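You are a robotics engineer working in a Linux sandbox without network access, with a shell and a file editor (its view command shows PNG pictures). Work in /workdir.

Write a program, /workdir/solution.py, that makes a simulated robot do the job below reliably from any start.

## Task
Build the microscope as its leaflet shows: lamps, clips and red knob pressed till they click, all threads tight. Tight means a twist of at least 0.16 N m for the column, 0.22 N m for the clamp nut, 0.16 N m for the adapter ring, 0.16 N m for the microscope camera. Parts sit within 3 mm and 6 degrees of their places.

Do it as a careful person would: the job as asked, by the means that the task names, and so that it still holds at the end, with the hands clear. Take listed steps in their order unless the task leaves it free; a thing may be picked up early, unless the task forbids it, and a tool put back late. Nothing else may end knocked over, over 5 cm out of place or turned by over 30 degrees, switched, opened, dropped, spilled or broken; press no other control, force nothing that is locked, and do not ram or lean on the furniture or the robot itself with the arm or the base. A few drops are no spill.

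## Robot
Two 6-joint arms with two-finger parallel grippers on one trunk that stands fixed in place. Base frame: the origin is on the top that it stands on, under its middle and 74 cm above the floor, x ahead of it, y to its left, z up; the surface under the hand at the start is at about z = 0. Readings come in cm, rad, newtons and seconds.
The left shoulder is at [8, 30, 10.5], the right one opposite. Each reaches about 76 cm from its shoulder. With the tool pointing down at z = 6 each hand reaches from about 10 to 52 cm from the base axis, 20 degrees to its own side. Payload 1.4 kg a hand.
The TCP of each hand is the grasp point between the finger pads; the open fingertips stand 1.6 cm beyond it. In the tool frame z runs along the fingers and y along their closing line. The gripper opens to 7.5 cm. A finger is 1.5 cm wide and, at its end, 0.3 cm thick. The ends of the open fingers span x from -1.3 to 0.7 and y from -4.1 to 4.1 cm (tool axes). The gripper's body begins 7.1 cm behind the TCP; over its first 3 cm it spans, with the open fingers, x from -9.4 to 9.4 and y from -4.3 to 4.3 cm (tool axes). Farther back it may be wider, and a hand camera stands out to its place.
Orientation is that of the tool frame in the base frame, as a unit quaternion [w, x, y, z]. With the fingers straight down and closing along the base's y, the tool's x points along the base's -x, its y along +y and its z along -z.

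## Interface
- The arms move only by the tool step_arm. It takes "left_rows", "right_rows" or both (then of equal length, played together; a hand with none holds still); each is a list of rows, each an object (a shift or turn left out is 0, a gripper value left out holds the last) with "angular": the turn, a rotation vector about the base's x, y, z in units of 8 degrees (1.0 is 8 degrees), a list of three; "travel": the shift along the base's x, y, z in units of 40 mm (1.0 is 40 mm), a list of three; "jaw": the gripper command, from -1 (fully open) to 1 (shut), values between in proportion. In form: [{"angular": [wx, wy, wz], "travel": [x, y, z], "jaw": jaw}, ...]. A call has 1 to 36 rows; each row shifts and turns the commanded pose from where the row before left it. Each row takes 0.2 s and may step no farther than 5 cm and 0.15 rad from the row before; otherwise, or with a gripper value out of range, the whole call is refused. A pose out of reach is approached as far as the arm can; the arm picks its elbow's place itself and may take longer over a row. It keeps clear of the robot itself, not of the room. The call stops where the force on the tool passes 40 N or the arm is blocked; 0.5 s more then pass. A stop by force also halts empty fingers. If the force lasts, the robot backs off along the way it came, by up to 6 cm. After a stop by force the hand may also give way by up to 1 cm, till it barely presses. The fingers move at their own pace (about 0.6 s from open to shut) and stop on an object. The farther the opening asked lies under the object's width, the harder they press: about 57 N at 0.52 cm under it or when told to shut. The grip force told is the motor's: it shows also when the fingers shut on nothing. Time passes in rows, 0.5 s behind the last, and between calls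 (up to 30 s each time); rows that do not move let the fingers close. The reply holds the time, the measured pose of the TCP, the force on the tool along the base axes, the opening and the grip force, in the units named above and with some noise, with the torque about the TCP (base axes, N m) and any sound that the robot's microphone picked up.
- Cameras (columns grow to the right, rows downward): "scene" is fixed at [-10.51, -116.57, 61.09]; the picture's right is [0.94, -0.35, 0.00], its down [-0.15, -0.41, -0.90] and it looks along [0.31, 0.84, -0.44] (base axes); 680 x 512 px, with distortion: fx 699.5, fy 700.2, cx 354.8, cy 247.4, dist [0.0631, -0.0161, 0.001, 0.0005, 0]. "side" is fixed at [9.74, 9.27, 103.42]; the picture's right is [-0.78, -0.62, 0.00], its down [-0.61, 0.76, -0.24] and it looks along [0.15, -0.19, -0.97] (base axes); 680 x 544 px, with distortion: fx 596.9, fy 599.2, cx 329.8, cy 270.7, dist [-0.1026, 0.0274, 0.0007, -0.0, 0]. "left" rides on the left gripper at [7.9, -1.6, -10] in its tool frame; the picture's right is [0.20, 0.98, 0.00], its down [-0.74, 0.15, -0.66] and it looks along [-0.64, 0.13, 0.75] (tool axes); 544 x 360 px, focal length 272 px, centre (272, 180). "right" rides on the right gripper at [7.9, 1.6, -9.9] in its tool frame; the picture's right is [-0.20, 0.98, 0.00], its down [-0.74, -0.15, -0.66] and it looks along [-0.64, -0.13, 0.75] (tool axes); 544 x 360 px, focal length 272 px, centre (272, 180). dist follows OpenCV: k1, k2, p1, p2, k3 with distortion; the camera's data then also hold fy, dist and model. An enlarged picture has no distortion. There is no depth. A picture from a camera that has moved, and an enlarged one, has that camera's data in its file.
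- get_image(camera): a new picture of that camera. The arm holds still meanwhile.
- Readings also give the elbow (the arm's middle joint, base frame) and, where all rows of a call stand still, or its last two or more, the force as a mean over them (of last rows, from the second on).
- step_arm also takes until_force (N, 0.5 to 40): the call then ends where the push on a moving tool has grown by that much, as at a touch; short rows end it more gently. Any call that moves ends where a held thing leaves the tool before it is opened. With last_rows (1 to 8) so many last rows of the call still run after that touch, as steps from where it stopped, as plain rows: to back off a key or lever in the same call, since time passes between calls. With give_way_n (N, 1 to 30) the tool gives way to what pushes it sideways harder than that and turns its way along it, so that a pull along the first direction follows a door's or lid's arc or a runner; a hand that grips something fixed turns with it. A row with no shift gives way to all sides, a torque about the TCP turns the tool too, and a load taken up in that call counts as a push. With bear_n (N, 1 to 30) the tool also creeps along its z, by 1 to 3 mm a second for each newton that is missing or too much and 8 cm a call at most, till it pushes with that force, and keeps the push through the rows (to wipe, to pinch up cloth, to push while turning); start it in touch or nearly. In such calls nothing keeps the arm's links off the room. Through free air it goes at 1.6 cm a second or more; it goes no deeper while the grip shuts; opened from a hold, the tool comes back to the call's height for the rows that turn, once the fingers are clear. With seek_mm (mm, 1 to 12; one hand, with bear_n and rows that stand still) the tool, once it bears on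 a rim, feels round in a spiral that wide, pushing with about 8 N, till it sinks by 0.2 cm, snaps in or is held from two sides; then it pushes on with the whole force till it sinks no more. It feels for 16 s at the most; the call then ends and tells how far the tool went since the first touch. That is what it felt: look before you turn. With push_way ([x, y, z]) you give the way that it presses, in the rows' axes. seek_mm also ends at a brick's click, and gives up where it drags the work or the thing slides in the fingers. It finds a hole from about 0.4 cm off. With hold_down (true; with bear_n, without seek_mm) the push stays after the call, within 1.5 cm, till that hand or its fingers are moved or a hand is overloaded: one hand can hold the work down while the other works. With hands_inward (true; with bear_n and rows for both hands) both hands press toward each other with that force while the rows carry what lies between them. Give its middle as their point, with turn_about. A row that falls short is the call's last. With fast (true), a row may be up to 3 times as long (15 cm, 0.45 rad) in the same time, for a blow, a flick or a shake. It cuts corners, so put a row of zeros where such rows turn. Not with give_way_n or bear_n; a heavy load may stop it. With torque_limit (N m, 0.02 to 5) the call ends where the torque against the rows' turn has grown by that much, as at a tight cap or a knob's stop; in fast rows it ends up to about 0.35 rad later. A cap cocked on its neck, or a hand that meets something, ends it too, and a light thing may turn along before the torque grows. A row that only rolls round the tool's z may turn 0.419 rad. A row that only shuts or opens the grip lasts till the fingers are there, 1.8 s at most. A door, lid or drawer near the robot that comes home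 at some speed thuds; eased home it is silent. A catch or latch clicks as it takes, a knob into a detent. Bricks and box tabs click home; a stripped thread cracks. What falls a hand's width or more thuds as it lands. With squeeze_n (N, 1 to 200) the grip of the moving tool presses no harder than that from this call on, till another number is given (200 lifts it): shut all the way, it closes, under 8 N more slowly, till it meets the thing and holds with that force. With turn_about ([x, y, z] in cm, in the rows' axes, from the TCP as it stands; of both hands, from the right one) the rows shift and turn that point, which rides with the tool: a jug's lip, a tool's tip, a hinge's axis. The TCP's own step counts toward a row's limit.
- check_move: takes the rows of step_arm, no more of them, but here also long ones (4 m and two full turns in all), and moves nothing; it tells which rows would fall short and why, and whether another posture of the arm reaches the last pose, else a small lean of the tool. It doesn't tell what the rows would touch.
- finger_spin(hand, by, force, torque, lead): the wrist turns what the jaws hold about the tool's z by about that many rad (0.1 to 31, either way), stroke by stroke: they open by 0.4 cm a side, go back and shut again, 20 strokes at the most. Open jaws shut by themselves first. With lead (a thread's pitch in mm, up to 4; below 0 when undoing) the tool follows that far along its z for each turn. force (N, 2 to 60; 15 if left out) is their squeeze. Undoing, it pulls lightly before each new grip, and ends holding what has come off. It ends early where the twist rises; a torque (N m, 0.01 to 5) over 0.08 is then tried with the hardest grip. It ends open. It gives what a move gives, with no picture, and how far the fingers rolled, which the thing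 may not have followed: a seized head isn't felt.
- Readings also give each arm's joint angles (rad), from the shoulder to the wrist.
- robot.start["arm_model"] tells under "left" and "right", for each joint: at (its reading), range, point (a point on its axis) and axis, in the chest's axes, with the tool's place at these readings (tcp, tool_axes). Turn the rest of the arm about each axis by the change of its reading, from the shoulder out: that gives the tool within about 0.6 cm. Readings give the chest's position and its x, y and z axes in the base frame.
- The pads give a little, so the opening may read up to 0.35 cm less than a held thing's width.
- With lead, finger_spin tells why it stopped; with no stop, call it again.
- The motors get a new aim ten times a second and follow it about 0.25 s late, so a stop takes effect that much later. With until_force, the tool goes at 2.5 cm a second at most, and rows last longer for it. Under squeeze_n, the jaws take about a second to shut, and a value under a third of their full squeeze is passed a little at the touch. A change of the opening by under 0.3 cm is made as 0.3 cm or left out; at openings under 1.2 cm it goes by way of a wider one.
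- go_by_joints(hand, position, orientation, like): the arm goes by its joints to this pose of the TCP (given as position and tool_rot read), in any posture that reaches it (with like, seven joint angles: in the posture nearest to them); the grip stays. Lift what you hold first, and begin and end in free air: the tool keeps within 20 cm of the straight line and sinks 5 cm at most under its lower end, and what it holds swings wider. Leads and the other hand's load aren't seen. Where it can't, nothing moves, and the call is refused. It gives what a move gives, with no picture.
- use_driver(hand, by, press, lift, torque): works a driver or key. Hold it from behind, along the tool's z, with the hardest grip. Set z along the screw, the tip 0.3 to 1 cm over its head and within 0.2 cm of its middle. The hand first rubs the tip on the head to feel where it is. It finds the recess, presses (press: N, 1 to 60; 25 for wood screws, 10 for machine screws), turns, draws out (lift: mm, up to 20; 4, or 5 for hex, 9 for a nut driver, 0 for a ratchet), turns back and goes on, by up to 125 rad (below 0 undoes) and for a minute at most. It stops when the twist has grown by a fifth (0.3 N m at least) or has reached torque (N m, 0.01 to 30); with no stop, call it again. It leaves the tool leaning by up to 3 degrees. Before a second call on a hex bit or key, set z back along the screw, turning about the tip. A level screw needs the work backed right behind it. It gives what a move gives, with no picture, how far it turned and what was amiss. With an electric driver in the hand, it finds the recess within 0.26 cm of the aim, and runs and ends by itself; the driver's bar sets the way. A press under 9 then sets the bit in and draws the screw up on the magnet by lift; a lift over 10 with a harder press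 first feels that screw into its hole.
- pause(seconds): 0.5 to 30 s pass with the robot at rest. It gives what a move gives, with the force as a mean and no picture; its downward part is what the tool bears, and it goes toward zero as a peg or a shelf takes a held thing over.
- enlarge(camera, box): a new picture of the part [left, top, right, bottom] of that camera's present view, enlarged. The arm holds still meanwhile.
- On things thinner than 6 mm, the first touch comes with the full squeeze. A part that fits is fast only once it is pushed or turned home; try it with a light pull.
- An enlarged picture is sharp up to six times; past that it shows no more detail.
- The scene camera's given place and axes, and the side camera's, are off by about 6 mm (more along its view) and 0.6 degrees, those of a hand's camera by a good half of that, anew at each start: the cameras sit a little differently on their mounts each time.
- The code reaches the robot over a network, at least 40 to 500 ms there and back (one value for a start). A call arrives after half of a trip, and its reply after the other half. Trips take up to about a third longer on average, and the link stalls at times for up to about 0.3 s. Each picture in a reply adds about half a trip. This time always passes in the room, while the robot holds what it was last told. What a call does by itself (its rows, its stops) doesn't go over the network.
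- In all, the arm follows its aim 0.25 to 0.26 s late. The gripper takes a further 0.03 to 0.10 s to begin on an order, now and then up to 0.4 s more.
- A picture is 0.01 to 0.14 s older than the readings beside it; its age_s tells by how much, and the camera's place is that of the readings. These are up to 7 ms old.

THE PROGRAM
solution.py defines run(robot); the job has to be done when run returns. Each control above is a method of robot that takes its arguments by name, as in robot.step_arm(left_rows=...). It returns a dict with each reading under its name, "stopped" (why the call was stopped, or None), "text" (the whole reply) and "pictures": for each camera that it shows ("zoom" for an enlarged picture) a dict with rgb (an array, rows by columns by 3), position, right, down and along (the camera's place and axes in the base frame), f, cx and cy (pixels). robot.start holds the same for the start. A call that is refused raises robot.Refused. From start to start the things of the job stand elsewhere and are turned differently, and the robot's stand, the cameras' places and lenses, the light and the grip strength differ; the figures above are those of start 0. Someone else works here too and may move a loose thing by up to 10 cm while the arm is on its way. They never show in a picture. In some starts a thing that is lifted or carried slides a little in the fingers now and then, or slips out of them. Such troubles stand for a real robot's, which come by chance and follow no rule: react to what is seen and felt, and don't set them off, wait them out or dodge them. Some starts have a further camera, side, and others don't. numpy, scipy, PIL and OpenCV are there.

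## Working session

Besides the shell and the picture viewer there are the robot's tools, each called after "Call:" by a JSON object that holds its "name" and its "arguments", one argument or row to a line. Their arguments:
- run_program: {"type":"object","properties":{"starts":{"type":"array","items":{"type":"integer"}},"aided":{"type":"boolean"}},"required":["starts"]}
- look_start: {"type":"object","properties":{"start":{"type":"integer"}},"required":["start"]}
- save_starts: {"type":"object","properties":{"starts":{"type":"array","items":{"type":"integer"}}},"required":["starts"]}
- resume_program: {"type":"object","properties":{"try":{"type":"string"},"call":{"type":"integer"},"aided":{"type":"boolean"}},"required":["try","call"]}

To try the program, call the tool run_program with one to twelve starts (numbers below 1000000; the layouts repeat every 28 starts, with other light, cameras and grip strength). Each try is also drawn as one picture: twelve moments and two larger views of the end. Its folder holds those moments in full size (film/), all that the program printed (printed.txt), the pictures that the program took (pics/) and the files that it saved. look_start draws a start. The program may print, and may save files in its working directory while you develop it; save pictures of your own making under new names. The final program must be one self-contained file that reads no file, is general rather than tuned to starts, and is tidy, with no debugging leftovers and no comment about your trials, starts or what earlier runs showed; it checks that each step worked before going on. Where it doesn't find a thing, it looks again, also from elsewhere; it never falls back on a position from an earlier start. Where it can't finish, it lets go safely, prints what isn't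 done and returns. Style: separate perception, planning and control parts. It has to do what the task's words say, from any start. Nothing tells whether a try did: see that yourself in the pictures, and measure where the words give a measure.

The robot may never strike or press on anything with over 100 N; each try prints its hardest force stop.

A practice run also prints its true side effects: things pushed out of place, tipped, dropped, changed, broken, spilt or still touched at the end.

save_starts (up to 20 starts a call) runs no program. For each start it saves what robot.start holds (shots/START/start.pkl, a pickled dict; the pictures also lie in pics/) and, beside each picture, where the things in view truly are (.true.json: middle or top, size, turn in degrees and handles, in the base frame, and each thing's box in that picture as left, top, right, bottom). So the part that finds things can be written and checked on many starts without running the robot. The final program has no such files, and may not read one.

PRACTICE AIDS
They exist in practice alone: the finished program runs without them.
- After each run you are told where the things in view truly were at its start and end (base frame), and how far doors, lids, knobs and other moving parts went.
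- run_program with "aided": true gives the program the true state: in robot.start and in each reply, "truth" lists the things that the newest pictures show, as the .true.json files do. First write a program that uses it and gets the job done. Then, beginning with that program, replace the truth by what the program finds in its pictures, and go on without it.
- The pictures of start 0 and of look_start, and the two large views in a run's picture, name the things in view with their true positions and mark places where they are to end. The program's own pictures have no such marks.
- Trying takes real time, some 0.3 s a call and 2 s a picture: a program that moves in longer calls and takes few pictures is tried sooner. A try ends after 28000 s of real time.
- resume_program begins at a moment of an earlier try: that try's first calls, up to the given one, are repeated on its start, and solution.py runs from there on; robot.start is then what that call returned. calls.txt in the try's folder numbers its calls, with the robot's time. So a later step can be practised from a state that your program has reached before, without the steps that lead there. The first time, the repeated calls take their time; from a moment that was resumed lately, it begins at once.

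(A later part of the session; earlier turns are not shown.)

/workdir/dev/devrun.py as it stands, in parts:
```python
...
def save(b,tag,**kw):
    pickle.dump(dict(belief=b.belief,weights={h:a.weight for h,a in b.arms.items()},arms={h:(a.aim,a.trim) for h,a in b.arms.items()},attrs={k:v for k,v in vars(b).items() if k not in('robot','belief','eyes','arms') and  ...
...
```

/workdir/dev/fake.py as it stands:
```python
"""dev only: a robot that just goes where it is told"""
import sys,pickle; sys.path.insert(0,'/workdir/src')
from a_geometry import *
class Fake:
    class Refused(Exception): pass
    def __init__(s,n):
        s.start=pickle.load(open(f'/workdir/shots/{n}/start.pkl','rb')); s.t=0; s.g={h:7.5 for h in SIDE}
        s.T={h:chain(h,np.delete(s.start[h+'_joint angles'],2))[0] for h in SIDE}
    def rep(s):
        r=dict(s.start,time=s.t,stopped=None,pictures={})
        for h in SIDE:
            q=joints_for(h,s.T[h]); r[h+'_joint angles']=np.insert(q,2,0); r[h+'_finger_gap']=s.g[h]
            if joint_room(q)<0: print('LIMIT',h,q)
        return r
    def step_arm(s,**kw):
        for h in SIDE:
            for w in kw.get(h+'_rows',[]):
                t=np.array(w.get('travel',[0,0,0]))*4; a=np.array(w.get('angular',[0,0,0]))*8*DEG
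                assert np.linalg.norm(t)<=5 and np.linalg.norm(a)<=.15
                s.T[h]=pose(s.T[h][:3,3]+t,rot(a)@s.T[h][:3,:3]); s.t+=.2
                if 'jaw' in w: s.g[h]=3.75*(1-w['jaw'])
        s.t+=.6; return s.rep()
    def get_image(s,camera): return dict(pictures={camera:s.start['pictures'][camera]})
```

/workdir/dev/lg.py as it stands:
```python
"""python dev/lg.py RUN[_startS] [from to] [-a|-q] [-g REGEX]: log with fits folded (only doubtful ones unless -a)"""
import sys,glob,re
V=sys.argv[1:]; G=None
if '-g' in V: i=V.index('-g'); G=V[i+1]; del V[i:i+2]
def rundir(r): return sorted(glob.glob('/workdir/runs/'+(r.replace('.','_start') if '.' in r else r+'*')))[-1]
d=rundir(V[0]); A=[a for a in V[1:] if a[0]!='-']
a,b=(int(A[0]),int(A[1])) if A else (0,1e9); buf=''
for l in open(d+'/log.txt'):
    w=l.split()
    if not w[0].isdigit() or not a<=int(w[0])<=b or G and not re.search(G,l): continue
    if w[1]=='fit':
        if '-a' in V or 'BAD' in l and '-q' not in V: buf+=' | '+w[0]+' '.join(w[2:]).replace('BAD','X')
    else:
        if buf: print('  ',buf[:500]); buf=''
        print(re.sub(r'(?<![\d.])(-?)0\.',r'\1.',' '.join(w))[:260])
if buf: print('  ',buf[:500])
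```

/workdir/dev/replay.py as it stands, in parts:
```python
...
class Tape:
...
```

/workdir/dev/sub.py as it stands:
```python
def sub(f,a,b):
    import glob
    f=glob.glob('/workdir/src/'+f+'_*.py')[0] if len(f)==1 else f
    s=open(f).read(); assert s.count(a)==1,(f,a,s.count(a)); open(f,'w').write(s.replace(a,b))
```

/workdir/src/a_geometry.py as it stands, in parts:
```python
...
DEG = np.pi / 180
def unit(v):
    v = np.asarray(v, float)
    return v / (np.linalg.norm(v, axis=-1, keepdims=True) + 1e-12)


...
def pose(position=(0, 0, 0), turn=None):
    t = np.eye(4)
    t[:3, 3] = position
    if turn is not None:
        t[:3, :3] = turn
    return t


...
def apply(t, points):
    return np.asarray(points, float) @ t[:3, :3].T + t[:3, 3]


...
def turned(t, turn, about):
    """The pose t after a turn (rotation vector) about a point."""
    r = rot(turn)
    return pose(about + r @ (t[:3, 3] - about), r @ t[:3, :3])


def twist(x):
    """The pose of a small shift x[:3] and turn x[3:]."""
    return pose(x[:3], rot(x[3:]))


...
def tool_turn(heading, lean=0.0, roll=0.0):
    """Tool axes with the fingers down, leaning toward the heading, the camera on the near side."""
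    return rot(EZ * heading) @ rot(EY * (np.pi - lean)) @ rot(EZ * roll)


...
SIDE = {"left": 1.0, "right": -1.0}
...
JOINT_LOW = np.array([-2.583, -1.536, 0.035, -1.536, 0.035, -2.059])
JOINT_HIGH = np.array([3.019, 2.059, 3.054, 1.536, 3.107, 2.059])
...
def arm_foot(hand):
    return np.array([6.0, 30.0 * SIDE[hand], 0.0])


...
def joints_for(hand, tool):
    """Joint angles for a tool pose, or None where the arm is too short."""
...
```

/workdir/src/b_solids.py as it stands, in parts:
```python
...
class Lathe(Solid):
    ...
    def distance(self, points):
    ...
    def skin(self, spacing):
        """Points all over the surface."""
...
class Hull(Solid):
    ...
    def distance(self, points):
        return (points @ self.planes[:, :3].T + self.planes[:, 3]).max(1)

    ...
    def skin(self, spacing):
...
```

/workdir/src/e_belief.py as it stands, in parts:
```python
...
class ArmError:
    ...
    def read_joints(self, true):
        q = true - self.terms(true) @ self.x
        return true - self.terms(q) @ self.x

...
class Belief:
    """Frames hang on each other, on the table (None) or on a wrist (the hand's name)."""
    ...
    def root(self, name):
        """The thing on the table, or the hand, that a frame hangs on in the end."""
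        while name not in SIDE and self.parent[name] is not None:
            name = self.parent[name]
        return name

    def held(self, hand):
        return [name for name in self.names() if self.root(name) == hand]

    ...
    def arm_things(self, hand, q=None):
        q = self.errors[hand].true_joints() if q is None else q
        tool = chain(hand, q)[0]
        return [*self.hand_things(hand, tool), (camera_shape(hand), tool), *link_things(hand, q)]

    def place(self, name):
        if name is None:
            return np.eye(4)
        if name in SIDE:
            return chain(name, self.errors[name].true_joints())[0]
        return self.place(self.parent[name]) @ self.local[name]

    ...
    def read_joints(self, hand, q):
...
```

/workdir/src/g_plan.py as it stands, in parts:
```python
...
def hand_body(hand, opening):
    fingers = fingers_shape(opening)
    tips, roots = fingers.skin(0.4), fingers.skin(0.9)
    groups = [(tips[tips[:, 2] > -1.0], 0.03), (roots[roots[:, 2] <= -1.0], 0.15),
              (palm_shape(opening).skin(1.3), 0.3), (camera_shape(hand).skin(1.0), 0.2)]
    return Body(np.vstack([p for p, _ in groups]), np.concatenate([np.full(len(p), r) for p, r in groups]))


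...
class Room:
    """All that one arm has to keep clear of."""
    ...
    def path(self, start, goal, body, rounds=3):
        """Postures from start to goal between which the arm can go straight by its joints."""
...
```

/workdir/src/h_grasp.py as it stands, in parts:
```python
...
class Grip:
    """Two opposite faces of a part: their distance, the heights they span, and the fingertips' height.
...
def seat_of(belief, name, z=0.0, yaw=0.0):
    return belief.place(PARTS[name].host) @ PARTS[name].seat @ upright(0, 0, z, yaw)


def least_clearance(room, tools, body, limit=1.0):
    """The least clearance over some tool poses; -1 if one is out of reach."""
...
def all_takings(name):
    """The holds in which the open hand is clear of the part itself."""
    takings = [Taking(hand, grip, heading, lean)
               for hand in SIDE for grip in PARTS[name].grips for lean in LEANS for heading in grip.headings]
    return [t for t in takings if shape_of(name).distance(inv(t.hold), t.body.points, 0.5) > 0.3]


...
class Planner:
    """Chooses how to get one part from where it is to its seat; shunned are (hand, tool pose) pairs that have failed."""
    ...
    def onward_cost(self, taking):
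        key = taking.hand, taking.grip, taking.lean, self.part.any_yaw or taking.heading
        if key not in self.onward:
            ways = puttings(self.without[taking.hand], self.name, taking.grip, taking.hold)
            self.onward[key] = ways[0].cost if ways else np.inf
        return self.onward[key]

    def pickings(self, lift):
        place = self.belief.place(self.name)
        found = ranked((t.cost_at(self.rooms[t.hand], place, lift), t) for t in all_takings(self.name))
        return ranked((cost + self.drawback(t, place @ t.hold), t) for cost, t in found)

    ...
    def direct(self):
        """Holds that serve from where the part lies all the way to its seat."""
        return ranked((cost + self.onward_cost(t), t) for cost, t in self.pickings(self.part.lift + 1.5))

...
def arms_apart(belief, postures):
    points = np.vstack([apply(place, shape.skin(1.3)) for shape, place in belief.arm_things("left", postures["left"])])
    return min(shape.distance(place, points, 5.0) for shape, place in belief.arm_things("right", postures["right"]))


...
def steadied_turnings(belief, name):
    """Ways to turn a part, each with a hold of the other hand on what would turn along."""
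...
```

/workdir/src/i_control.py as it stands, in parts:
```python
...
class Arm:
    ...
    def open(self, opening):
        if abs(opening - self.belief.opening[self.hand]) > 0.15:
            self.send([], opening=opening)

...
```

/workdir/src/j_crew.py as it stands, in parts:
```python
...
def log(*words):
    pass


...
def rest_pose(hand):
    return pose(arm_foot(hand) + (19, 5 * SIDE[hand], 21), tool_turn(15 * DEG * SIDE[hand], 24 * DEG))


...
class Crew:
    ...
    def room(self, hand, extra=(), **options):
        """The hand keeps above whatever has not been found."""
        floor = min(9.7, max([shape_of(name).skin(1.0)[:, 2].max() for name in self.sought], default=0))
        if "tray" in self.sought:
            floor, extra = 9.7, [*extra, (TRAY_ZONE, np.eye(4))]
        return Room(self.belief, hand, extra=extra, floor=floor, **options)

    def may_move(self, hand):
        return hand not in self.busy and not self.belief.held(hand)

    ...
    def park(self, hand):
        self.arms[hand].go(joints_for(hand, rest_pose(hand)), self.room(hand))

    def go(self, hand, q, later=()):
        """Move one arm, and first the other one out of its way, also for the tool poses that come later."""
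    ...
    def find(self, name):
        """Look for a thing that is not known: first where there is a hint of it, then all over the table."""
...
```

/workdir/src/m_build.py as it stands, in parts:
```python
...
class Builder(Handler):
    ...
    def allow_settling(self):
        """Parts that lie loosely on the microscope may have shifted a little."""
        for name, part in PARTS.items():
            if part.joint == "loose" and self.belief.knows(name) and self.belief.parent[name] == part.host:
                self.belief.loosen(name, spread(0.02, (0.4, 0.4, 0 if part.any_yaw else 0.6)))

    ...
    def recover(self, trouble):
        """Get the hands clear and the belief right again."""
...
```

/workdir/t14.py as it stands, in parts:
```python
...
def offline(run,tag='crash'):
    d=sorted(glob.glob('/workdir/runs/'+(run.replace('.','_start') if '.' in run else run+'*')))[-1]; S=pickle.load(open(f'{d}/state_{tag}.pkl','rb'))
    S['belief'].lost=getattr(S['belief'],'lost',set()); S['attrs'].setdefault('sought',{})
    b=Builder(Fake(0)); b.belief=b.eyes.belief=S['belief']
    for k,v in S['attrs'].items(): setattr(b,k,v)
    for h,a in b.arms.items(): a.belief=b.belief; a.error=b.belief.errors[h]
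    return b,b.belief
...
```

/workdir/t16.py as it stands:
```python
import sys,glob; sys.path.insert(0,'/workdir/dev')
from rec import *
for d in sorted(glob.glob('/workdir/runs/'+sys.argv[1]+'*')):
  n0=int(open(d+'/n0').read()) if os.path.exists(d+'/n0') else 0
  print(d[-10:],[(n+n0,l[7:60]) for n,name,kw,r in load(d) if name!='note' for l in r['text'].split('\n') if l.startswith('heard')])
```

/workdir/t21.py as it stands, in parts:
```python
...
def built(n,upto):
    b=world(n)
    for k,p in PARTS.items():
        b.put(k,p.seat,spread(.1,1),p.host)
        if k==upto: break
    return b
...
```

```bash
cd /workdir && cat > t24.py <<'E'
import sys; sys.path.insert(0,'dev')
from replay import *
from t14 import offline
T=Tape('037')
for n in range(1000,1017):
    name,kw,r=T.L[n-T.n0]
    if name!='step_arm': continue
    q={h:np.delete(r[h+'_joint angles'],2) for h in SIDE}
    B=Belief(); [B.read_joints(h,q[h]) for h in SIDE]
    for h in SIDE: B.opening[h]=r[h+'_finger_gap']
    d=[[min(a.distance(pa,apply(pb,b.skin(.8)),9.),9) for b,pb in B.arm_things('left')] for a,pa in B.arm_things('right')]; d=np.array(d)
    print(n,[k for k in kw],'%.1f'%d.min(),np.unravel_index(d.argmin(),d.shape),q['left'],q['right'],'OTHER' in r['text'].upper(), r['stopped'])
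b,B=offline('036','lens')
p=Planner(B,'adapter'); pk=p.pickings(1.5)
for h in SIDE:
    a=[(c,t) for c,t in pk if t.hand==h]; print(h,len(a),[(round(c,1),round(t.lean/DEG),round(t.heading/DEG),round(p.onward_cost(t),1)) for c,t in a[:12]])
print([(round(c,1),t.hand,round(t.lean/DEG),round(t.heading/DEG)) for c,t in p.direct()[:12]])
for h in SIDE: print(h,sorted({(round(t.lean/DEG),round(p.onward_cost(t),1)) for t in all_takings('adapter') if t.hand==h}))
print(JOINT_LOW,JOINT_HIGH)
E
python t24.py; sed -n 100,188p src/a_geometry.py
```

```text
1000 ['right_rows'] 6.7 (np.int64(1), np.int64(0)) [ 0.73 -0.35  1.8   0.71  1.08 -0.35] [ 0.99 -0.81  2.4   0.33  1.94  0.14] False None
1001 ['left_rows'] 9.0 (np.int64(0), np.int64(0)) [-0.24 -0.43  1.81  1.31  1.58 -0.04] [ 0.99 -0.81  2.4   0.33  1.94  0.14] False None
1002 ['right_rows'] 0.2 (np.int64(7), np.int64(0)) [-0.24 -0.43  1.81  1.31  1.58 -0.04] [ 1.26  0.91  0.82  0.7   1.23 -0.45] True None
1003 ['left_rows'] 0.4 (np.int64(7), np.int64(0)) [-0.24 -0.43  1.81  1.31  1.59 -0.02] [ 1.26  0.91  0.82  0.7   1.23 -0.45] False None
1004 ['right_rows'] 0.1 (np.int64(7), np.int64(1)) [-0.24 -0.43  1.81  1.31  1.59 -0.02] [ 1.26  0.93  0.81  0.7   1.23 -0.46] True None
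1005 ['left_rows'] 0.0 (np.int64(7), np.int64(1)) [-0.24 -0.43  1.81  1.31  1.59 -0.02] [ 1.26  0.93  0.81  0.7   1.23 -0.46] False None
1006 ['left_rows'] 2.8 (np.int64(7), np.int64(0)) [-0.24 -0.35  1.57  1.48  1.59 -0.02] [ 1.26  0.93  0.81  0.7   1.23 -0.46] False None
1007 ['right_rows'] 2.8 (np.int64(7), np.int64(1)) [-0.24 -0.35  1.57  1.48  1.59 -0.02] [ 1.26  0.93  0.81  0.7   1.23 -0.46] False None
1008 ['left_rows'] 0.1 (np.int64(7), np.int64(1)) [-0.25 -0.43  1.81  1.32  1.59 -0.02] [ 1.26  0.93  0.81  0.7   1.23 -0.46] False None
1009 ['right_rows'] -0.2 (np.int64(7), np.int64(2)) [-0.26 -0.43  1.81  1.32  1.59 -0.03] [ 1.36  0.97  0.77  0.72  1.58 -0.01] False None
1012 ['right_rows'] -0.2 (np.int64(7), np.int64(2)) [-0.26 -0.43  1.81  1.32  1.59 -0.03] [ 1.36  0.97  0.77  0.72  1.58 -0.01] True None
1013 ['left_rows'] -0.1 (np.int64(7), np.int64(2)) [-0.27 -0.43  1.81  1.32  1.59 -0.04] [ 1.36  0.97  0.77  0.72  1.58 -0.01] False None
1014 ['left_rows'] 1.3 (np.int64(7), np.int64(2)) [-0.28 -0.39  1.68  1.41  1.58 -0.04] [ 1.36  0.97  0.77  0.72  1.58 -0.01] False None
1015 ['right_rows'] 1.3 (np.int64(7), np.int64(1)) [-0.28 -0.39  1.68  1.41  1.58 -0.04] [ 1.31  1.11  0.48  0.94  1.39 -0.27] False None
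1016 ['right_rows'] 1.1 (np.int64(7), np.int64(1)) [-0.28 -0.39  1.68  1.41  1.58 -0.04] [ 1.3   1.19  0.29  1.08  1.34 -0.36] False None
left 90 [(np.float64(1.1), 14, 36, inf), (np.float64(1.1), 7, 36, inf), (np.float64(1.1), 0, 36, inf), (np.float64(1.1), 21, 36, inf), (np.float64(1.1), 7, 48, inf), (np.float64(1.1), 14, 48, inf), (np.float64(1.1), 0, 48, inf), (np.float64(1.1), 0, 324, inf), (np.float64(1.1), -7, 24, inf), (np.float64(1.1), 7, 60, inf), (np.float64(1.1), 0, 60, inf), (np.float64(1.1), 21, 48, inf)]
right 5 [(np.float64(1.4), 42, 108, np.float64(0.4)), (np.float64(1.4), 42, 48, np.float64(0.4)), (np.float64(3.4), 42, 72, np.float64(0.4)), (np.float64(3.4), 42, 96, np.float64(0.4)), (np.float64(3.4), 42, 60, np.float64(0.4))]
[(np.float64(1.8), 'right', 42, 108), (np.float64(1.8), 'right', 42, 48), (np.float64(1.9), 'left', 35, 84), (np.float64(2.2), 'left', -35, 348), (np.float64(2.2), 'left', -35, 336), (np.float64(2.3), 'left', 28, 72), (np.float64(2.3), 'left', -35, 324), (np.float64(2.3), 'left', -35, 312), (np.float64(2.3), 'left', 28, 84), (np.float64(2.3), 'left', 28, 36), (np.float64(2.3), 'left', 28, 288), (np.float64(2.5), 'left', 28, 96)]
left [(-84, np.float64(0.9)), (-77, np.float64(0.6)), (-70, np.float64(0.3)), (-63, np.float64(0.3)), (-56, np.float64(0.3)), (-49, np.float64(0.6)), (-42, np.float64(0.5)), (-35, np.float64(0.9)), (-28, inf), (-21, inf), (-14, inf), (-7, inf), (0, inf), (7, inf), (14, inf), (21, inf), (28, np.float64(0.9)), (35, np.float64(0.4)), (42, np.float64(0.4)), (49, np.float64(0.4)), (56, np.float64(0.4)), (63, np.float64(0.4)), (70, np.float64(0.3)), (77, np.float64(0.3)), (84, np.float64(0.3))]
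right [(-84, np.float64(0.8)), (-77, np.float64(0.3)), (-70, np.float64(0.3)), (-63, np.float64(0.3)), (-56, np.float64(0.3)), (-49, np.float64(0.4)), (-42, np.float64(0.5)), (-35, np.float64(0.6)), (-28, np.float64(0.9)), (-21, inf), (-14, inf), (-7, inf), (0, inf), (7, inf), (14, inf), (21, np.float64(0.9)), (28, np.float64(0.4)), (35, np.float64(0.4)), (42, np.float64(0.4)), (49, np.float64(0.4)), (56, np.float64(0.4)), (63, np.float64(0.4)), (70, np.float64(0.3)), (77, np.float64(0.3)), (84, np.float64(0.3))]
[-2.58 -1.54  0.04 -1.54  0.04 -2.06] [3.02 2.06 3.05 1.54 3.11 2.06]
    return np.arccos(np.clip(t[2, 2], -1, 1))


def wrap(a, period=2 * np.pi):
    return (a + period / 2) % period - period / 2


def tool_turn(heading, lean=0.0, roll=0.0):
    """Tool axes with the fingers down, leaning toward the heading, the camera on the near side."""
    return rot(EZ * heading) @ rot(EY * (np.pi - lean)) @ rot(EZ * roll)


# =====================================================================================
# Arm kinematics.  Joints: base, shoulder, elbow, wrist pitch, wrist yaw, wrist roll.
# =====================================================================================

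SIDE = {"left": 1.0, "right": -1.0}
OTHER = {"left": "right", "right": "left"}
JOINT_LOW = np.array([-2.583, -1.536, 0.035, -1.536, 0.035, -2.059])
JOINT_HIGH = np.array([3.019, 2.059, 3.054, 1.536, 3.107, 2.059])
SHOULDER_OUT, SHOULDER_UP, UPPER_ARM, WRIST_LINK = 2.0, 10.5, 26.4, 7.4
FOREARM, FOREARM_BEND = np.hypot(24.5, 6.0), np.arctan2(6.0, 24.5)
TCP_FROM_WRIST = np.array([4.4, 0.0, 16.63])


def arm_foot(hand):
    return np.array([6.0, 30.0 * SIDE[hand], 0.0])


def chain(hand, q):
    """Tool pose, and a point on each joint's axis and the axis itself."""
    s = -SIDE[hand]
    plane = rot(EZ * s * q[0])
    out, across = plane[:, 0], plane[:, 1]

    def along(angle):
        return out * np.sin(angle) + EZ * np.cos(angle)

    shoulder = arm_foot(hand) + SHOULDER_OUT * out + SHOULDER_UP * EZ
    elbow = shoulder + UPPER_ARM * along(q[1])
    wrist = elbow + FOREARM * along(q[1] + q[2] - FOREARM_BEND)
    pitch = q[1] + q[2] + q[3]
    knuckle = wrist + WRIST_LINK * along(pitch)
    r5 = plane @ rot(EY * pitch) @ rot(EX * s * (q[4] - np.pi / 2))
    r6 = r5 @ rot(EZ * s * q[5])
    points = np.array([arm_foot(hand), shoulder, elbow, wrist, knuckle, knuckle])
    axes = np.array([s * EZ, across, across, across, s * r5[:, 0], s * r5[:, 2]])
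    return pose(knuckle + r6 @ TCP_FROM_WRIST, r6), points, axes


def joints_for(hand, tool):
    """Joint angles for a tool pose, or None where the arm is too short."""
    s = -SIDE[hand]
    r = tool[:3, :3]
    knuckle = tool[:3, 3] - r @ TCP_FROM_WRIST - arm_foot(hand)
    heading = np.arctan2(knuckle[1], knuckle[0])
    m = rot(-EZ * heading) @ r
    pitch = np.arctan2(m[0, 2], m[2, 2]) % (2 * np.pi)
    swing = -np.arcsin(np.clip(m[1, 2], -1, 1))
    roll = np.arctan2(m[1, 0], m[1, 1])
    out = np.hypot(knuckle[0], knuckle[1]) - SHOULDER_OUT - WRIST_LINK * np.sin(pitch)
    up = knuckle[2] - SHOULDER_UP - WRIST_LINK * np.cos(pitch)
    c = (out * out + up * up - UPPER_ARM ** 2 - FOREARM ** 2) / (2 * UPPER_ARM * FOREARM)
    if abs(c) >= 1:
        return None
    bend = np.arccos(c)
    shoulder = np.arctan2(out, up) - np.arctan2(FOREARM * np.sin(bend), UPPER_ARM + FOREARM * c)
    elbow = bend + FOREARM_BEND
    return np.array([s * heading, shoulder, elbow, pitch - shoulder - elbow, np.pi / 2 + s * swing, s * roll])


def joint_room(q):
    """How far the joints are from their ends."""
    return -1.0 if q is None else min((q - JOINT_LOW).min(), (JOINT_HIGH - q).min())


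def gravity_torques(hand, q):
    """The torque (N m) that the arm's weight puts on each joint."""
    tool, points, axes = chain(hand, q)
    middles = np.array([(points[1] + points[2]) / 2, (points[2] + points[3]) / 2, points[3], points[4],
                        points[4] + 5 * tool[:3, 2]])
    weights = np.array([1.2, 1.0, 0.45, 0.4, 0.6])[:, None] * 0.0981
    return np.array([axes[j] @ np.cross((weights * (middles - points[j]))[max(j - 1, 0):].sum(0), -EZ)
                     for j in range(6)])


def weight_torques(hand, q):
    """The torque (N m) on each joint from a weight of one newton at the TCP."""
    tool, points, axes = chain(hand, q)
```

View /workdir/start0/pics/000_scene.png

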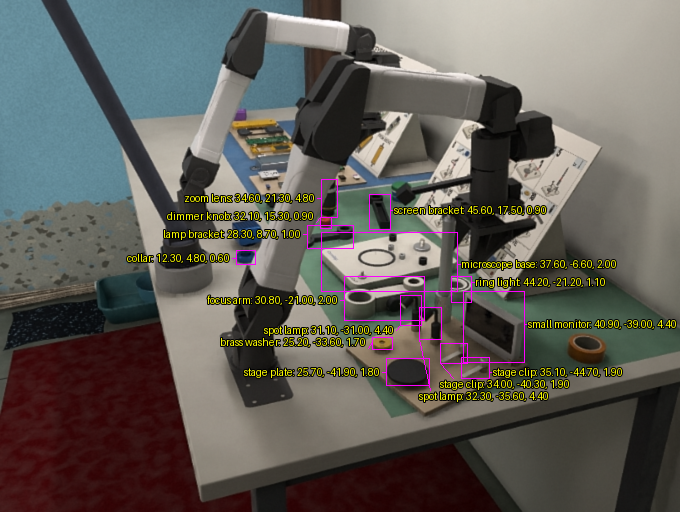

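```bash
cd /workdir && python - <<'E'
import sys; sys.path.insert(0,'dev')
from sub import sub
sub('a','''    """How far the joints are from their ends."""
    return -1.0 if q is None else min((q - JOINT_LOW).min(), (JOINT_HIGH - q).min())''','''    """How far the joints are from their ends, and the elbow from being all but straight."""
    return -1.0 if q is None else min((q - JOINT_LOW).min(), (JOINT_HIGH - q).min(), q[2] - FOREARM_BEND - 0.33)''')
sub('h','''                + 0.1 * np.abs(low[4:] - (np.pi / 2, 0)).sum())''','''                + 0.1 * np.abs(low[4:] - (np.pi / 2, 0)).sum() + 0.07 * max(0, -SIDE[self.hand] * place[1, 3] - 12))''')
sub('j','''def rest_pose(hand):
    return pose(arm_foot(hand) + (19, 5 * SIDE[hand], 21), tool_turn(15 * DEG * SIDE[hand], 24 * DEG))
''','''def rest_postures(hand):
    """Postures that are out of the way, swung out farther and farther."""
    tool = pose(arm_foot(hand) + (19, 5 * SIDE[hand], 21), tool_turn(15 * DEG * SIDE[hand], 24 * DEG))
    return [joints_for(hand, turned(tool, EZ * SIDE[hand] * angle * DEG, arm_foot(hand))) for angle in (0, 25, 50, 75)]
''')
sub('j','''    def park(self, hand):
        self.arms[hand].go(joints_for(hand, rest_pose(hand)), self.room(hand))
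''','''    def park(self, hand, stops=(None,)):
        """Rest an arm well away from some postures of the other one."""
        def apart(q):
            return min(5.0, *[arms_apart(self.belief, {hand: q, OTHER[hand]: stop}) for stop in stops])

        self.arms[hand].go(max(rest_postures(hand), key=apart), self.room(hand))
''')
sub('j','''            self.park(other)
        try:
            arm.go(q, self.room(hand))
        except NoWay:
            if self.may_move(other):
                self.park(other)
''','''            self.park(other, stops)
        try:
            arm.go(q, self.room(hand))
        except NoWay:
            if self.may_move(other):
                self.park(other, [*stops, *np.linspace(arm.joints, q, 3)])
''')
sub('m','''        for _ in range(6):
            try:
                return step(*arguments)
            except Trouble as trouble:
                log("TROUBLE", trouble)
                self.recover(trouble)
        return step(*arguments)''','''        last = None
        for _ in range(8):
            try:
                if last:
                    self.recover(last)
                return step(*arguments)
            except Trouble as trouble:
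                log("TROUBLE", trouble)
                last = trouble
        raise last''')
sub('m','''        self.allow_settling()
        if self.belief.parent''','''        for thing in ("base", name):
            self.find(self.belief.root(thing))
        self.allow_settling()
        if self.belief.parent''')
E
grep -n "rest_pose" src/*.py t*.py dev/*.py; sed -n '/def find(self/,/def find_again/p' src/j_crew.py
```

```text
    def find(self, name):
        """Look for a thing that is not known: first where there is a hint of it, then all over the table."""
        spots = [np.array([x, y, 0]) for y in (24, 8, -8, -24, -40) for x in (22, 38)]
        followed, steepness = [], cycle((0.8, 0.95, 0.65))
        for sure in (0.6, 0.53, 0.47):
            left = list(spots)
            while left and not self.belief.knows(name):
                spot = self.eyes.hints.pop(name, (0, None))[1]
                if spot is None or sum(np.linalg.norm(spot - old) < 3 for old in followed) >= 2:
                    spot = left.pop(0)
                followed.append(spot)
                log("looking for", name, spot)
                self.look_at(spot, 22 + shape_of(name).reach, next(steepness), "left" if spot[1] > -5 else "right", sure)
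            followed = []
        if not self.belief.knows(name):
            raise Trouble(f"the {name} is not to be found")

    def find_again(self, name):
```

Call:
{"name": "resume_program", "arguments": {
  "try": "036_start1",
  "call": 999
}}

```text
start 1: the program ran to its end; ended at 1803 s after 125 calls; force stops 0; side effects: none; picture: runs/038_start1/film.png
truly, at the start (base frame, cm): microscope base middle [32.2, -7.7, 2.0], turned -97.0 degrees; stage plate middle [32.0, -42.8, 1.8], turned -90.0 degrees; collar middle [24.8, 19.3, 0.6], turned -99.0 degrees; lamp bracket middle [27.2, 6.9, 1.0], turned -92.0 degrees; ring light middle [40.3, -25.1, 1.1], turned -68.0 degrees; spacer tube middle [30.3, 14.9, 2.3], turned -68.0 degrees; focus arm middle [26.5, -22.3, 2.0], turned -91.0 degrees; screen bracket middle [44.2, 16.5, 0.9], turned -97.0 degrees; brass washer middle [33.6, -34.6, 1.7], turned -90.0 degrees; zoom lens middle [31.7, 22.1, 4.8], turned -113.0 degrees; small monitor middle [47.4, -43.8, 4.4], turned -90.0 degrees; stage clip middle [40.4, -43.3, 1.9], turned -90.0 degrees; spot lamp middle [39.9, -33.6, 4.4], turned -90.0 degrees; stage clip middle [40.4, -47.8, 1.9], turned -90.0 degrees; spot lamp middle [39.9, -38.3, 4.4], turned -90.0 degrees; dimmer knob middle [38.0, 11.9, 0.9], turned -81.0 degrees
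truly, at the end (base frame, cm): microscope base middle [32.2, -7.7, 2.0], turned -97.0 degrees; stage plate middle [29.7, -7.3, 2.3], turned 36.0 degrees; collar middle [39.6, -8.5, 8.2], turned -161.0 degrees; lamp bracket middle [33.9, -7.8, 9.8], turned -97.0 degrees; ring light middle [29.7, -7.4, 10.1], turned -80.0 degrees; spacer tube middle [39.6, -8.5, 13.0], turned -140.0 degrees; focus arm middle [34.2, -7.9, 17.2], turned -96.0 degrees; screen bracket middle [38.8, -15.3, 20.2], turned -96.0 degrees; brass washer middle [39.6, -8.5, 21.0], turned -69.0 degrees; zoom lens middle [29.7, -7.5, 17.0], turned -5.0 degrees; small monitor middle [47.4, -43.8, 4.4], turned -90.0 degrees; stage clip middle [32.4, -5.5, 3.1], turned -96.0 degrees; spot lamp middle [35.8, -2.3, 5.6], turned -96.0 degrees; stage clip middle [31.9, -9.8, 3.1], turned -96.0 degrees; spot lamp middle [34.5, -13.8, 5.6], turned -97.0 degrees; dimmer knob middle [23.1, -12.5, 3.2], turned 158.0 degrees
```

```bash
cd /workdir && python dev/lg.py 038 -q | cut -c1-200; python dev/lg.py 038 -a -g "adapter" | tail -12 | cut -c1-250; python t16.py 038
```

```text
1000 TAKE adapter left 35.00 84.00 .25 (0, 0)
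1006 at grasp [-.02 .02 -.01 -.22 -.14 .16]
1007 width 3.47 3.60
1009 in hand True [-.03 -.01 -.02 -1.1 .91 -.01] force [ .8 -.4 -1.9]
1013 remeasured left 1 [-.49 -.16 1.45 -.28 .03 .39]
1016 remeasured right 1 [-.47 -.18 1.53 .2 -.04 .4 ]
1020 aligned [ .05 -.02 1.09 -.08 -.09 -.24]
1021 lowered .25 [-. .03 .25 .06 .11 -.04] [-.7 1.9 -.9]
1024 let go [-. .03 .25 .06 .11 -.04]
1026 END adapter [ .03 -.03 .23 .19 -.28 -. ]
1026 SAVED adapter on wall 43 cpu 9
1026 TURN adapter left 56.00 126.00 .25
1034 turn 126.00 .03 [-5.6 3.5 -.4] .22 3.47
1037 turn 126.00 .03 [-1.1 1. -.8] .18 3.51
1040 turn 31.50 .05 [-.5 -1.1 3.4] .13 3.51
1041 turn 31.50 .07 [-.9 .5 2.4] .13 3.51
1042 turn 31.50 .06 [-1. .7 1.4] .13 3.51
1043 turn 31.50 .04 [-2. 1.4 .5] .13 3.51
1046 turn 31.50 .05 [ .4 -1. 2.5] .10 3.51
1047 turn 31.50 .04 [ 1.2 -1. 2.8] .10 3.51
1048 turn 31.50 .04 [-.9 .2 .9] .10 3.51
1049 turn 31.50 .01 [-.8 -.1 .9] .10 3.51
1052 turn 31.50 .03 [-.1 -1.5 3.3] .07 3.51
1053 turn 31.50 .02 [ .7 -2.3 5.3] .07 3.51
1054 turn 31.50 .01 [-.4 .7 .9] .07 3.51
1055 turn 31.50 -.00 [-1.8 .5 . ] .07 3.51
1058 turn 31.50 .03 [ .7 -1. 2.8] .06 3.51
1059 turn 31.50 .06 [ .1 -1.2 3.3] .06 3.51
1060 turn 31.50 .02 [-.9 .8 1.1] .06 3.51
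1061 turn 31.50 .04 [-4.8 2.3 -.2] .06 3.51
1064 turn 31.50 .04 [ .5 -.7 1.7] .02 3.47
1065 turn 31.50 .10 [ 1.3 -3.3 4.9] .02 3.47
1066 turn 31.50 .02 [-.4 .6 1.8] .02 3.47
1067 turn 31.50 .06 [-1.9 1. . ] .02 3.47
1070 turn 31.50 .09 [-1.4 4. .8] .00 3.51
1071 turn 31.50 .03 [ .9 -.4 3.7] .00 3.51
1072 turn 31.50 .05 [-1. .5 1.5] .00 3.51
1073 turn 31.50 .04 [-2.1 2. -.2] .00 3.51
1076 turn 31.50 .10 [-.5 -2.3 5.6] -.01 3.47
1077 turn 31.50 .05 [.1 .2 1.9] -.01 3.47
1078 turn 31.50 .06 [-.5 1.7 1.8] -.01 3.47
1079 turn 31.50 .03 [-1.2 .6 1.8] -.01 3.47
1082 turn 31.50 .05 [-.1 -.5 3.1] -.02 3.51
1083 turn 31.50 .09 [ .2 -.9 3.2] -.02 3.51
1084 turn 31.50 .04 [-.6 1.4 1.2] -.02 3.51
1085 turn 31.50 .01 [-1.4 .9 -.2] -.02 3.51
1088 turn 31.50 .09 [ .2 -1.4 2.6] -.03 3.47
1089 turn 31.50 .09 [-.6 -.9 3.8] -.03 3.47
1090 turn 31.50 .10 [-2.5 3.1 -.4] -.03 3.47
1091 turn 31.50 .07 [-5.5 2.7 .6] -.03 3.47
1094 turn 31.50 -.02 [ .9 -.5 2.6] -.03 3.51
1095 turn 31.50 .04 [ 1.1 -.5 3.9] -.03 3.51
1096 turn 31.50 .09 [-1.9 1.3 .6] -.03 3.51
1097 turn 31.50 .03 [-2.2 .8 .4] -.03 3.51
1100 turn 31.50 .06 [ .5 -1.4 3.1] -.01 3.47
1101 turn 31.50 .05 [-.6 -1.6 3.3] -.01 3.47
1102 turn 31.50 .06 [-1.4 1.3 -.3] -.01 3.47
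1103 turn 31.50 .05 [-5.1 3.1 .6] -.01 3.47
1106 turn 31.50 .01 [-1. 3.1 .4] -.03 3.51
1107 turn 31.50 .09 [ . -.3 3.5] -.03 3.51
1108 turn 31.50 .08 [-.8 1. .5] -.03 3.51
1109 turn 31.50 .07 [-1.9 .1 .1] -.03 3.51
1112 turn 31.50 .06 [-.1 -1.1 2. ] -.03 3.51
1113 turn 31.50 .05 [ 1. -.8 2.5] -.03 3.51
1114 turn 31.50 .08 [-1.3 .5 1.3] -.03 3.51
1115 turn 31.50 .01 [-5.3 3.5 .1] -.03 3.51
1118 turn 31.50 .04 [ 1.5 -2.8 3.3] -.03 3.47
1119 turn 31.50 .04 [ .7 -.9 2.5] -.03 3.47
1120 turn 31.50 .03 [-2.6 2.1 -.1] -.03 3.47
1121 turn 31.50 .05 [-.8 1.3 .6] -.03 3.47
1124 SAVED adapter wall 455 cpu 19
1000 TAKE adapter left 35.00 84.00 .25 (0, 0)
    | 1001l adapter 161 0.69/1.0 X | 1002l adapter 300 0.78/2.4 | 1004l adapter 300 0.74/3.0 | 1009l adapter 300 0.81/1.1 | 1012l adapter 215 0.62/1.1 X | 1013l adapter 300 0.77/0.5 | 1015r adapter 96 0.51/0.9 X | 1016r adapter 300 0.67/2.8 | 1018l a
1026 END adapter [ .03 -.03 .23 .19 -.28 -. ]
1026 SAVED adapter on wall 43 cpu 9
1026 TURN adapter left 56.00 126.00 .25
    | 1029l adapter 87 0.73/0.7 | 1030l adapter 300 0.73/1.5 | 1033l adapter 300 0.88/1.2 | 1036l adapter 300 0.92/2.7 | 1039l adapter 300 0.81/1.7 | 1045l adapter 300 0.87/2.2 | 1051l adapter 299 0.78/1.0 | 1057l adapter 273 0.91/2.0 | 1063l adapter
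1124 SAVED adapter wall 455 cpu 19
038_start1 []
```

```bash
cd /workdir; ls v pics | head -60; cat t21.py t22.py
```

```text
pics:

v:
a.png
a.txt
b.png
b.txt
left.png
right.png
from t3 import *
def built(n,upto):
    b=world(n)
    for k,p in PARTS.items():
        b.put(k,p.seat,spread(.1,1),p.host)
        if k==upto: break
    return b
if __name__=='__main__':
  for n in range(0,28,2):
    b=built(n,'camera'); c=seat_of(b,'nut'); s='%d col %.0f,%.0f yaw %.0f'%(n,c[0,3],c[1,3],yaw_of(c)/DEG)
    for k in ('nut','adapter','camera'):
        b=built(n,k); T=turnings(b,k); s+=' | '+k
        for h in SIDE:
            t=[t for t in T if t.hand==h][:2]; s+=' '+h[0]+','.join('%.0f:%.0f'%(t.lean/DEG,t.length/DEG) for t in t)
    print(s,flush=True)
from t21 import *
for n in [int(a) for a in sys.argv[2:]]:
    s=str(n)
    for k in sys.argv[1].split(','):
        b=built(n,k); t0=time.time(); T=steadied_turnings(b,k); s+=f' | {k} {len(T)} {time.time()-t0:.0f}s'
        for c,(t,h) in T[:2]: s+=' %s%.0f:%.0f/hold %.0f,%.0f,%s,%.1f'%(t.hand[0],t.lean/DEG,t.length/DEG,h.lean/DEG,h.heading/DEG,h.grip.at[0],h.grip.tip)
    print(s,flush=True)
```

```bash
cd /workdir && ls runs | head -8; ls runs/001*/pics runs/002*/pics 2>/dev/null | head -40; ls runs/001* runs/002*| head -30
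```

```text
003_start2
004_start2
006_start2
007_start1
007_start27
007_start6
008_start6
009_start6ls: cannot access 'runs/001*': No such file or directory
ls: cannot access 'runs/002*': No such file or directory
```

```bash
cd /workdir && ls runs/003*/ runs/003*/pics | head -40; grep -c . runs/003*/calls.txt; grep -n "enlarge" runs/003*/calls.txt runs/004*/calls.txt | head -20 | cut -c1-160
```

```text
runs/003_start2/:
calls.txt
film
film.png
pics
printed.txt
solution.py

runs/003_start2/pics:
000_left.json
000_left.png
000_right.json
000_right.png
000_scene.json
000_scene.png
000_side.json
000_side.png
001_zoom.json
001_zoom.png
002_zoom.json
002_zoom.png
003_zoom.json
003_zoom.png
004_zoom.json
004_zoom.png
005_zoom.json
005_zoom.png
006_zoom.json
006_zoom.png
007_zoom.json
007_zoom.png
008_zoom.json
008_zoom.png
009_zoom.json
009_zoom.png
010_zoom.json
010_zoom.png
011_zoom.json
011_zoom.png
11
runs/003_start2/calls.txt:1:1 0.1 s enlarge
runs/003_start2/calls.txt:2:2 0.2 s enlarge
runs/003_start2/calls.txt:3:3 0.3 s enlarge
runs/003_start2/calls.txt:4:4 0.5 s enlarge
runs/003_start2/calls.txt:5:5 0.6 s enlarge
runs/003_start2/calls.txt:6:6 0.8 s enlarge
runs/003_start2/calls.txt:7:7 0.9 s enlarge
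runs/003_start2/calls.txt:8:8 1.0 s enlarge
runs/003_start2/calls.txt:9:9 1.2 s enlarge
runs/003_start2/calls.txt:10:10 1.3 s enlarge
runs/003_start2/calls.txt:11:11 1.4 s enlarge
runs/004_start2/calls.txt:7:7 8.7 s enlarge
```

```bash
cd /workdir && python - <<'E'
from PIL import Image,ImageDraw
import glob
fs=sorted(glob.glob('runs/003_start2/pics/*zoom.png')); W,H=300,226
m=Image.new('RGB',(4*W,3*H))
for i,f in enumerate(fs):
    im=Image.open(f).resize((W,H)); ImageDraw.Draw(im).text((3,3),f[-12:-9],fill='red'); m.paste(im,(i%4*W,i//4*H))
m.save('v/a.png')
E
```

```text
(no output)
```

View /workdir/v/a.png

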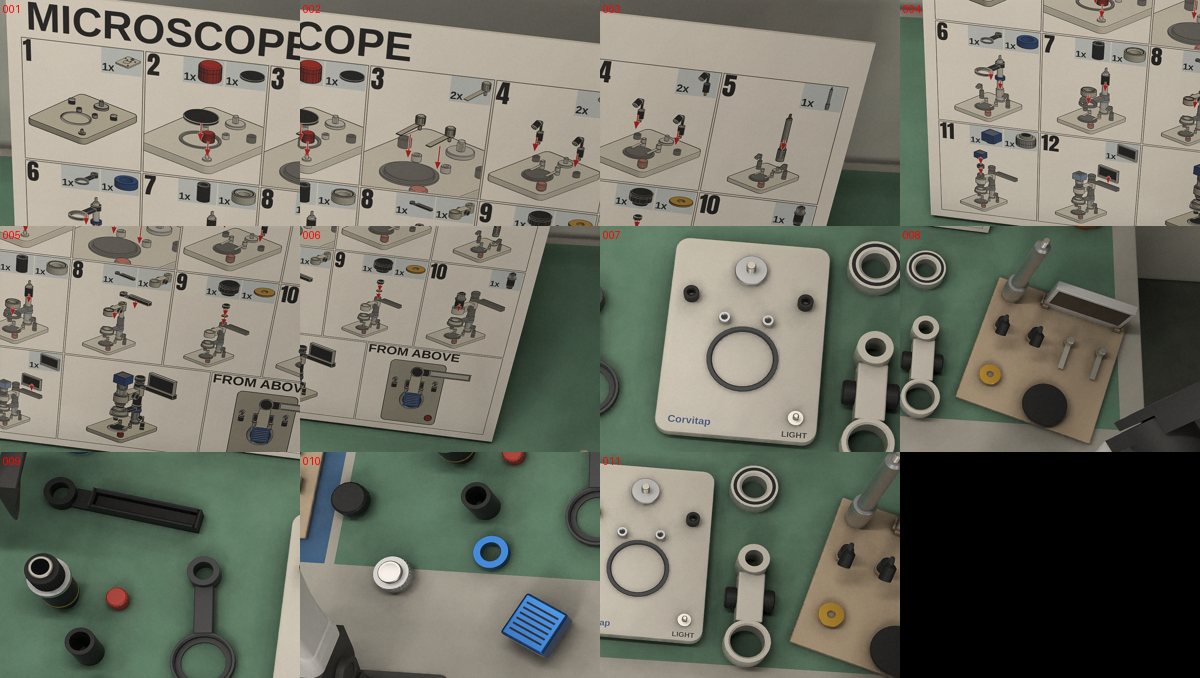

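```bash
cd /workdir && python - <<'E'
from PIL import Image
a=Image.open('runs/003_start2/pics/006_zoom.png'); print(a.size)
w,h=a.size; b=Image.open('runs/003_start2/pics/010_zoom.png')
m=Image.new('RGB',(1100,450)); m.paste(a.crop((int(.22*w),int(.55*h),int(.62*w),int(.92*h))).resize((620,450),Image.LANCZOS),(0,0)); m.paste(b.crop((int(.2*w),int(.4*h),int(.92*w),int(.95*h))).resize((480,280),Image.LANCZOS),(620,0)); m.save('v/a.png')
E
```

```text
(680, 545)
```

View /workdir/v/a.png

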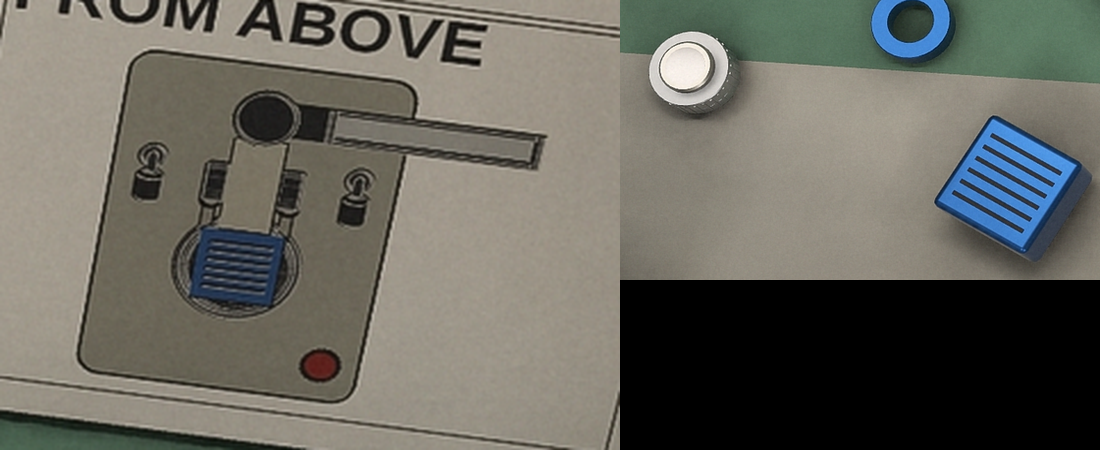

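```bash
cd /workdir && python - <<'E'
import sys; sys.path.insert(0,'dev')
from sub import sub
sub('h','''class Thread:
    """The twist (N m) that makes it tight, a squeeze (N) that slips well above that, and what turns along with it."""

    def __init__(self, tight, squeeze, drags=None):
        self.tight, self.squeeze, self.drags = tight, squeeze, drags
''','''class Pinch(Grip):
    """A spare grip from the side, in which only the fingertips get past the middle of a round part."""

    def __init__(self, width, height):
        super().__init__(width, (height - 0.6, height + 0.6), height, spare=True)

    def tool(self, heading, lean):
        turn = tool_turn(heading, lean)
        return pose(0.55 * unit(turn[:, 2] * (1, 1, 0)) + EZ * self.tip - 1.44 * turn[:, 2], turn)


class Thread:
    """The twist (N m) that makes it tight, and what turns along with it and has to be held.

    Of the squeezes (N) of the turning and the holding hand, the weaker one slips well above that twist."""

    def __init__(self, tight, squeeze, drags=None, brake=200):
        self.tight, self.squeeze, self.drags, self.brake = tight, squeeze, drags, brake
''')
sub('h','''                 + [Grip(3.8, (1.45, 3.0), z, spare=True) for z in (-0.4, 0.2, 0.8)] + [Grip(3.0, (0, 1), -0.6, spare=True)],
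                 weight=2.0),''','''                 + [Pinch(3.8, z) for z in (1.7, 2.0)] + [Pinch(3.42, 7.5)], weight=2.0),''')
sub('h','''rest=0.35,
                    thread=Thread(0.16, 28)),''','''rest=0.25,
                    thread=Thread(0.16, 26, "lens")),''')
sub('h','''rest=0.35,
                   thread=Thread(0.16, 30)),''','''rest=0.25,
                   thread=Thread(0.16, 200, "lens", 24)),''')
E
cat > t22.py <<'E'
from t21 import *
for n in [int(a) for a in sys.argv[2:]]:
    b=built(n,'lens'); c=seat_of(b,'lens'); s='%d (%.0f,%.0f)'%(n,c[0,3],c[1,3])
    for k in sys.argv[1].split(','):
        b=built(n,k); t0=time.time(); T=steadied_turnings(b,k); s+=f' | {k} {len(T)} {time.time()-t0:.0f}s'
        for c,(t,h) in T[:2]:
            r=Room(b,h.hand,['lens'],other_arm=False); tool=b.place('lens')@h.hold
            s+=' %s%.0f:%.0f/hold %.0f,%.0f,%.1f c%.2f'%(t.hand[0],t.lean/DEG,t.length/DEG,h.lean/DEG,h.heading/DEG,h.grip.tip,least_clearance(r,[tool],hand_body(h.hand,h.grip.width)))
    print(s,flush=True)
E
(python t22.py adapter,camera 0 1 2 3 4 5 6 > v/a.txt &) ; python t22.py adapter,camera 7 8 9 10 11 12 13; sleep 5; cat v/a.txt
```

```text
7 (33,-7) | adapter 0 10s | camera 0 6s
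8 (36,-7) | adapter 0 5s | camera 0 6s
9 (26,-6) | adapter 0 5s | camera 3 6s l70:36/hold -77,264,1.7 c0.14 l70:36/hold -77,264,1.7 c0.14
10 (34,-7) | adapter 0 5s | camera 0 6s
11 (32,-6) | adapter 0 5s | camera 0 6s
12 (33,-6) | adapter 0 5s | camera 0 6s
13 (27,-8) | adapter 0 4s | camera 8 6s l77:132/hold -77,0,1.7 c0.14 l77:132/hold -77,0,1.7 c0.14
0 (35,-7) | adapter 0 9s | camera 3 6s l70:126/hold -77,0,1.7 c0.14 l70:126/hold -77,0,1.7 c0.14
1 (30,-7) | adapter 0 5s | camera 0 6s
2 (31,-8) | adapter 0 5s | camera 0 6s
3 (31,-8) | adapter 0 5s | camera 0 6s
4 (35,-8) | adapter 0 4s | camera 0 6s
5 (26,-7) | adapter 0 5s | camera 5 6s l63:36/hold -77,264,2.0 c0.08 l70:36/hold -77,264,2.0 c0.08
6 (32,-6) | adapter 0 5s | camera 3 6s l77:36/hold -77,264,2.0 c0.08 l77:36/hold -77,264,2.0 c0.08
```

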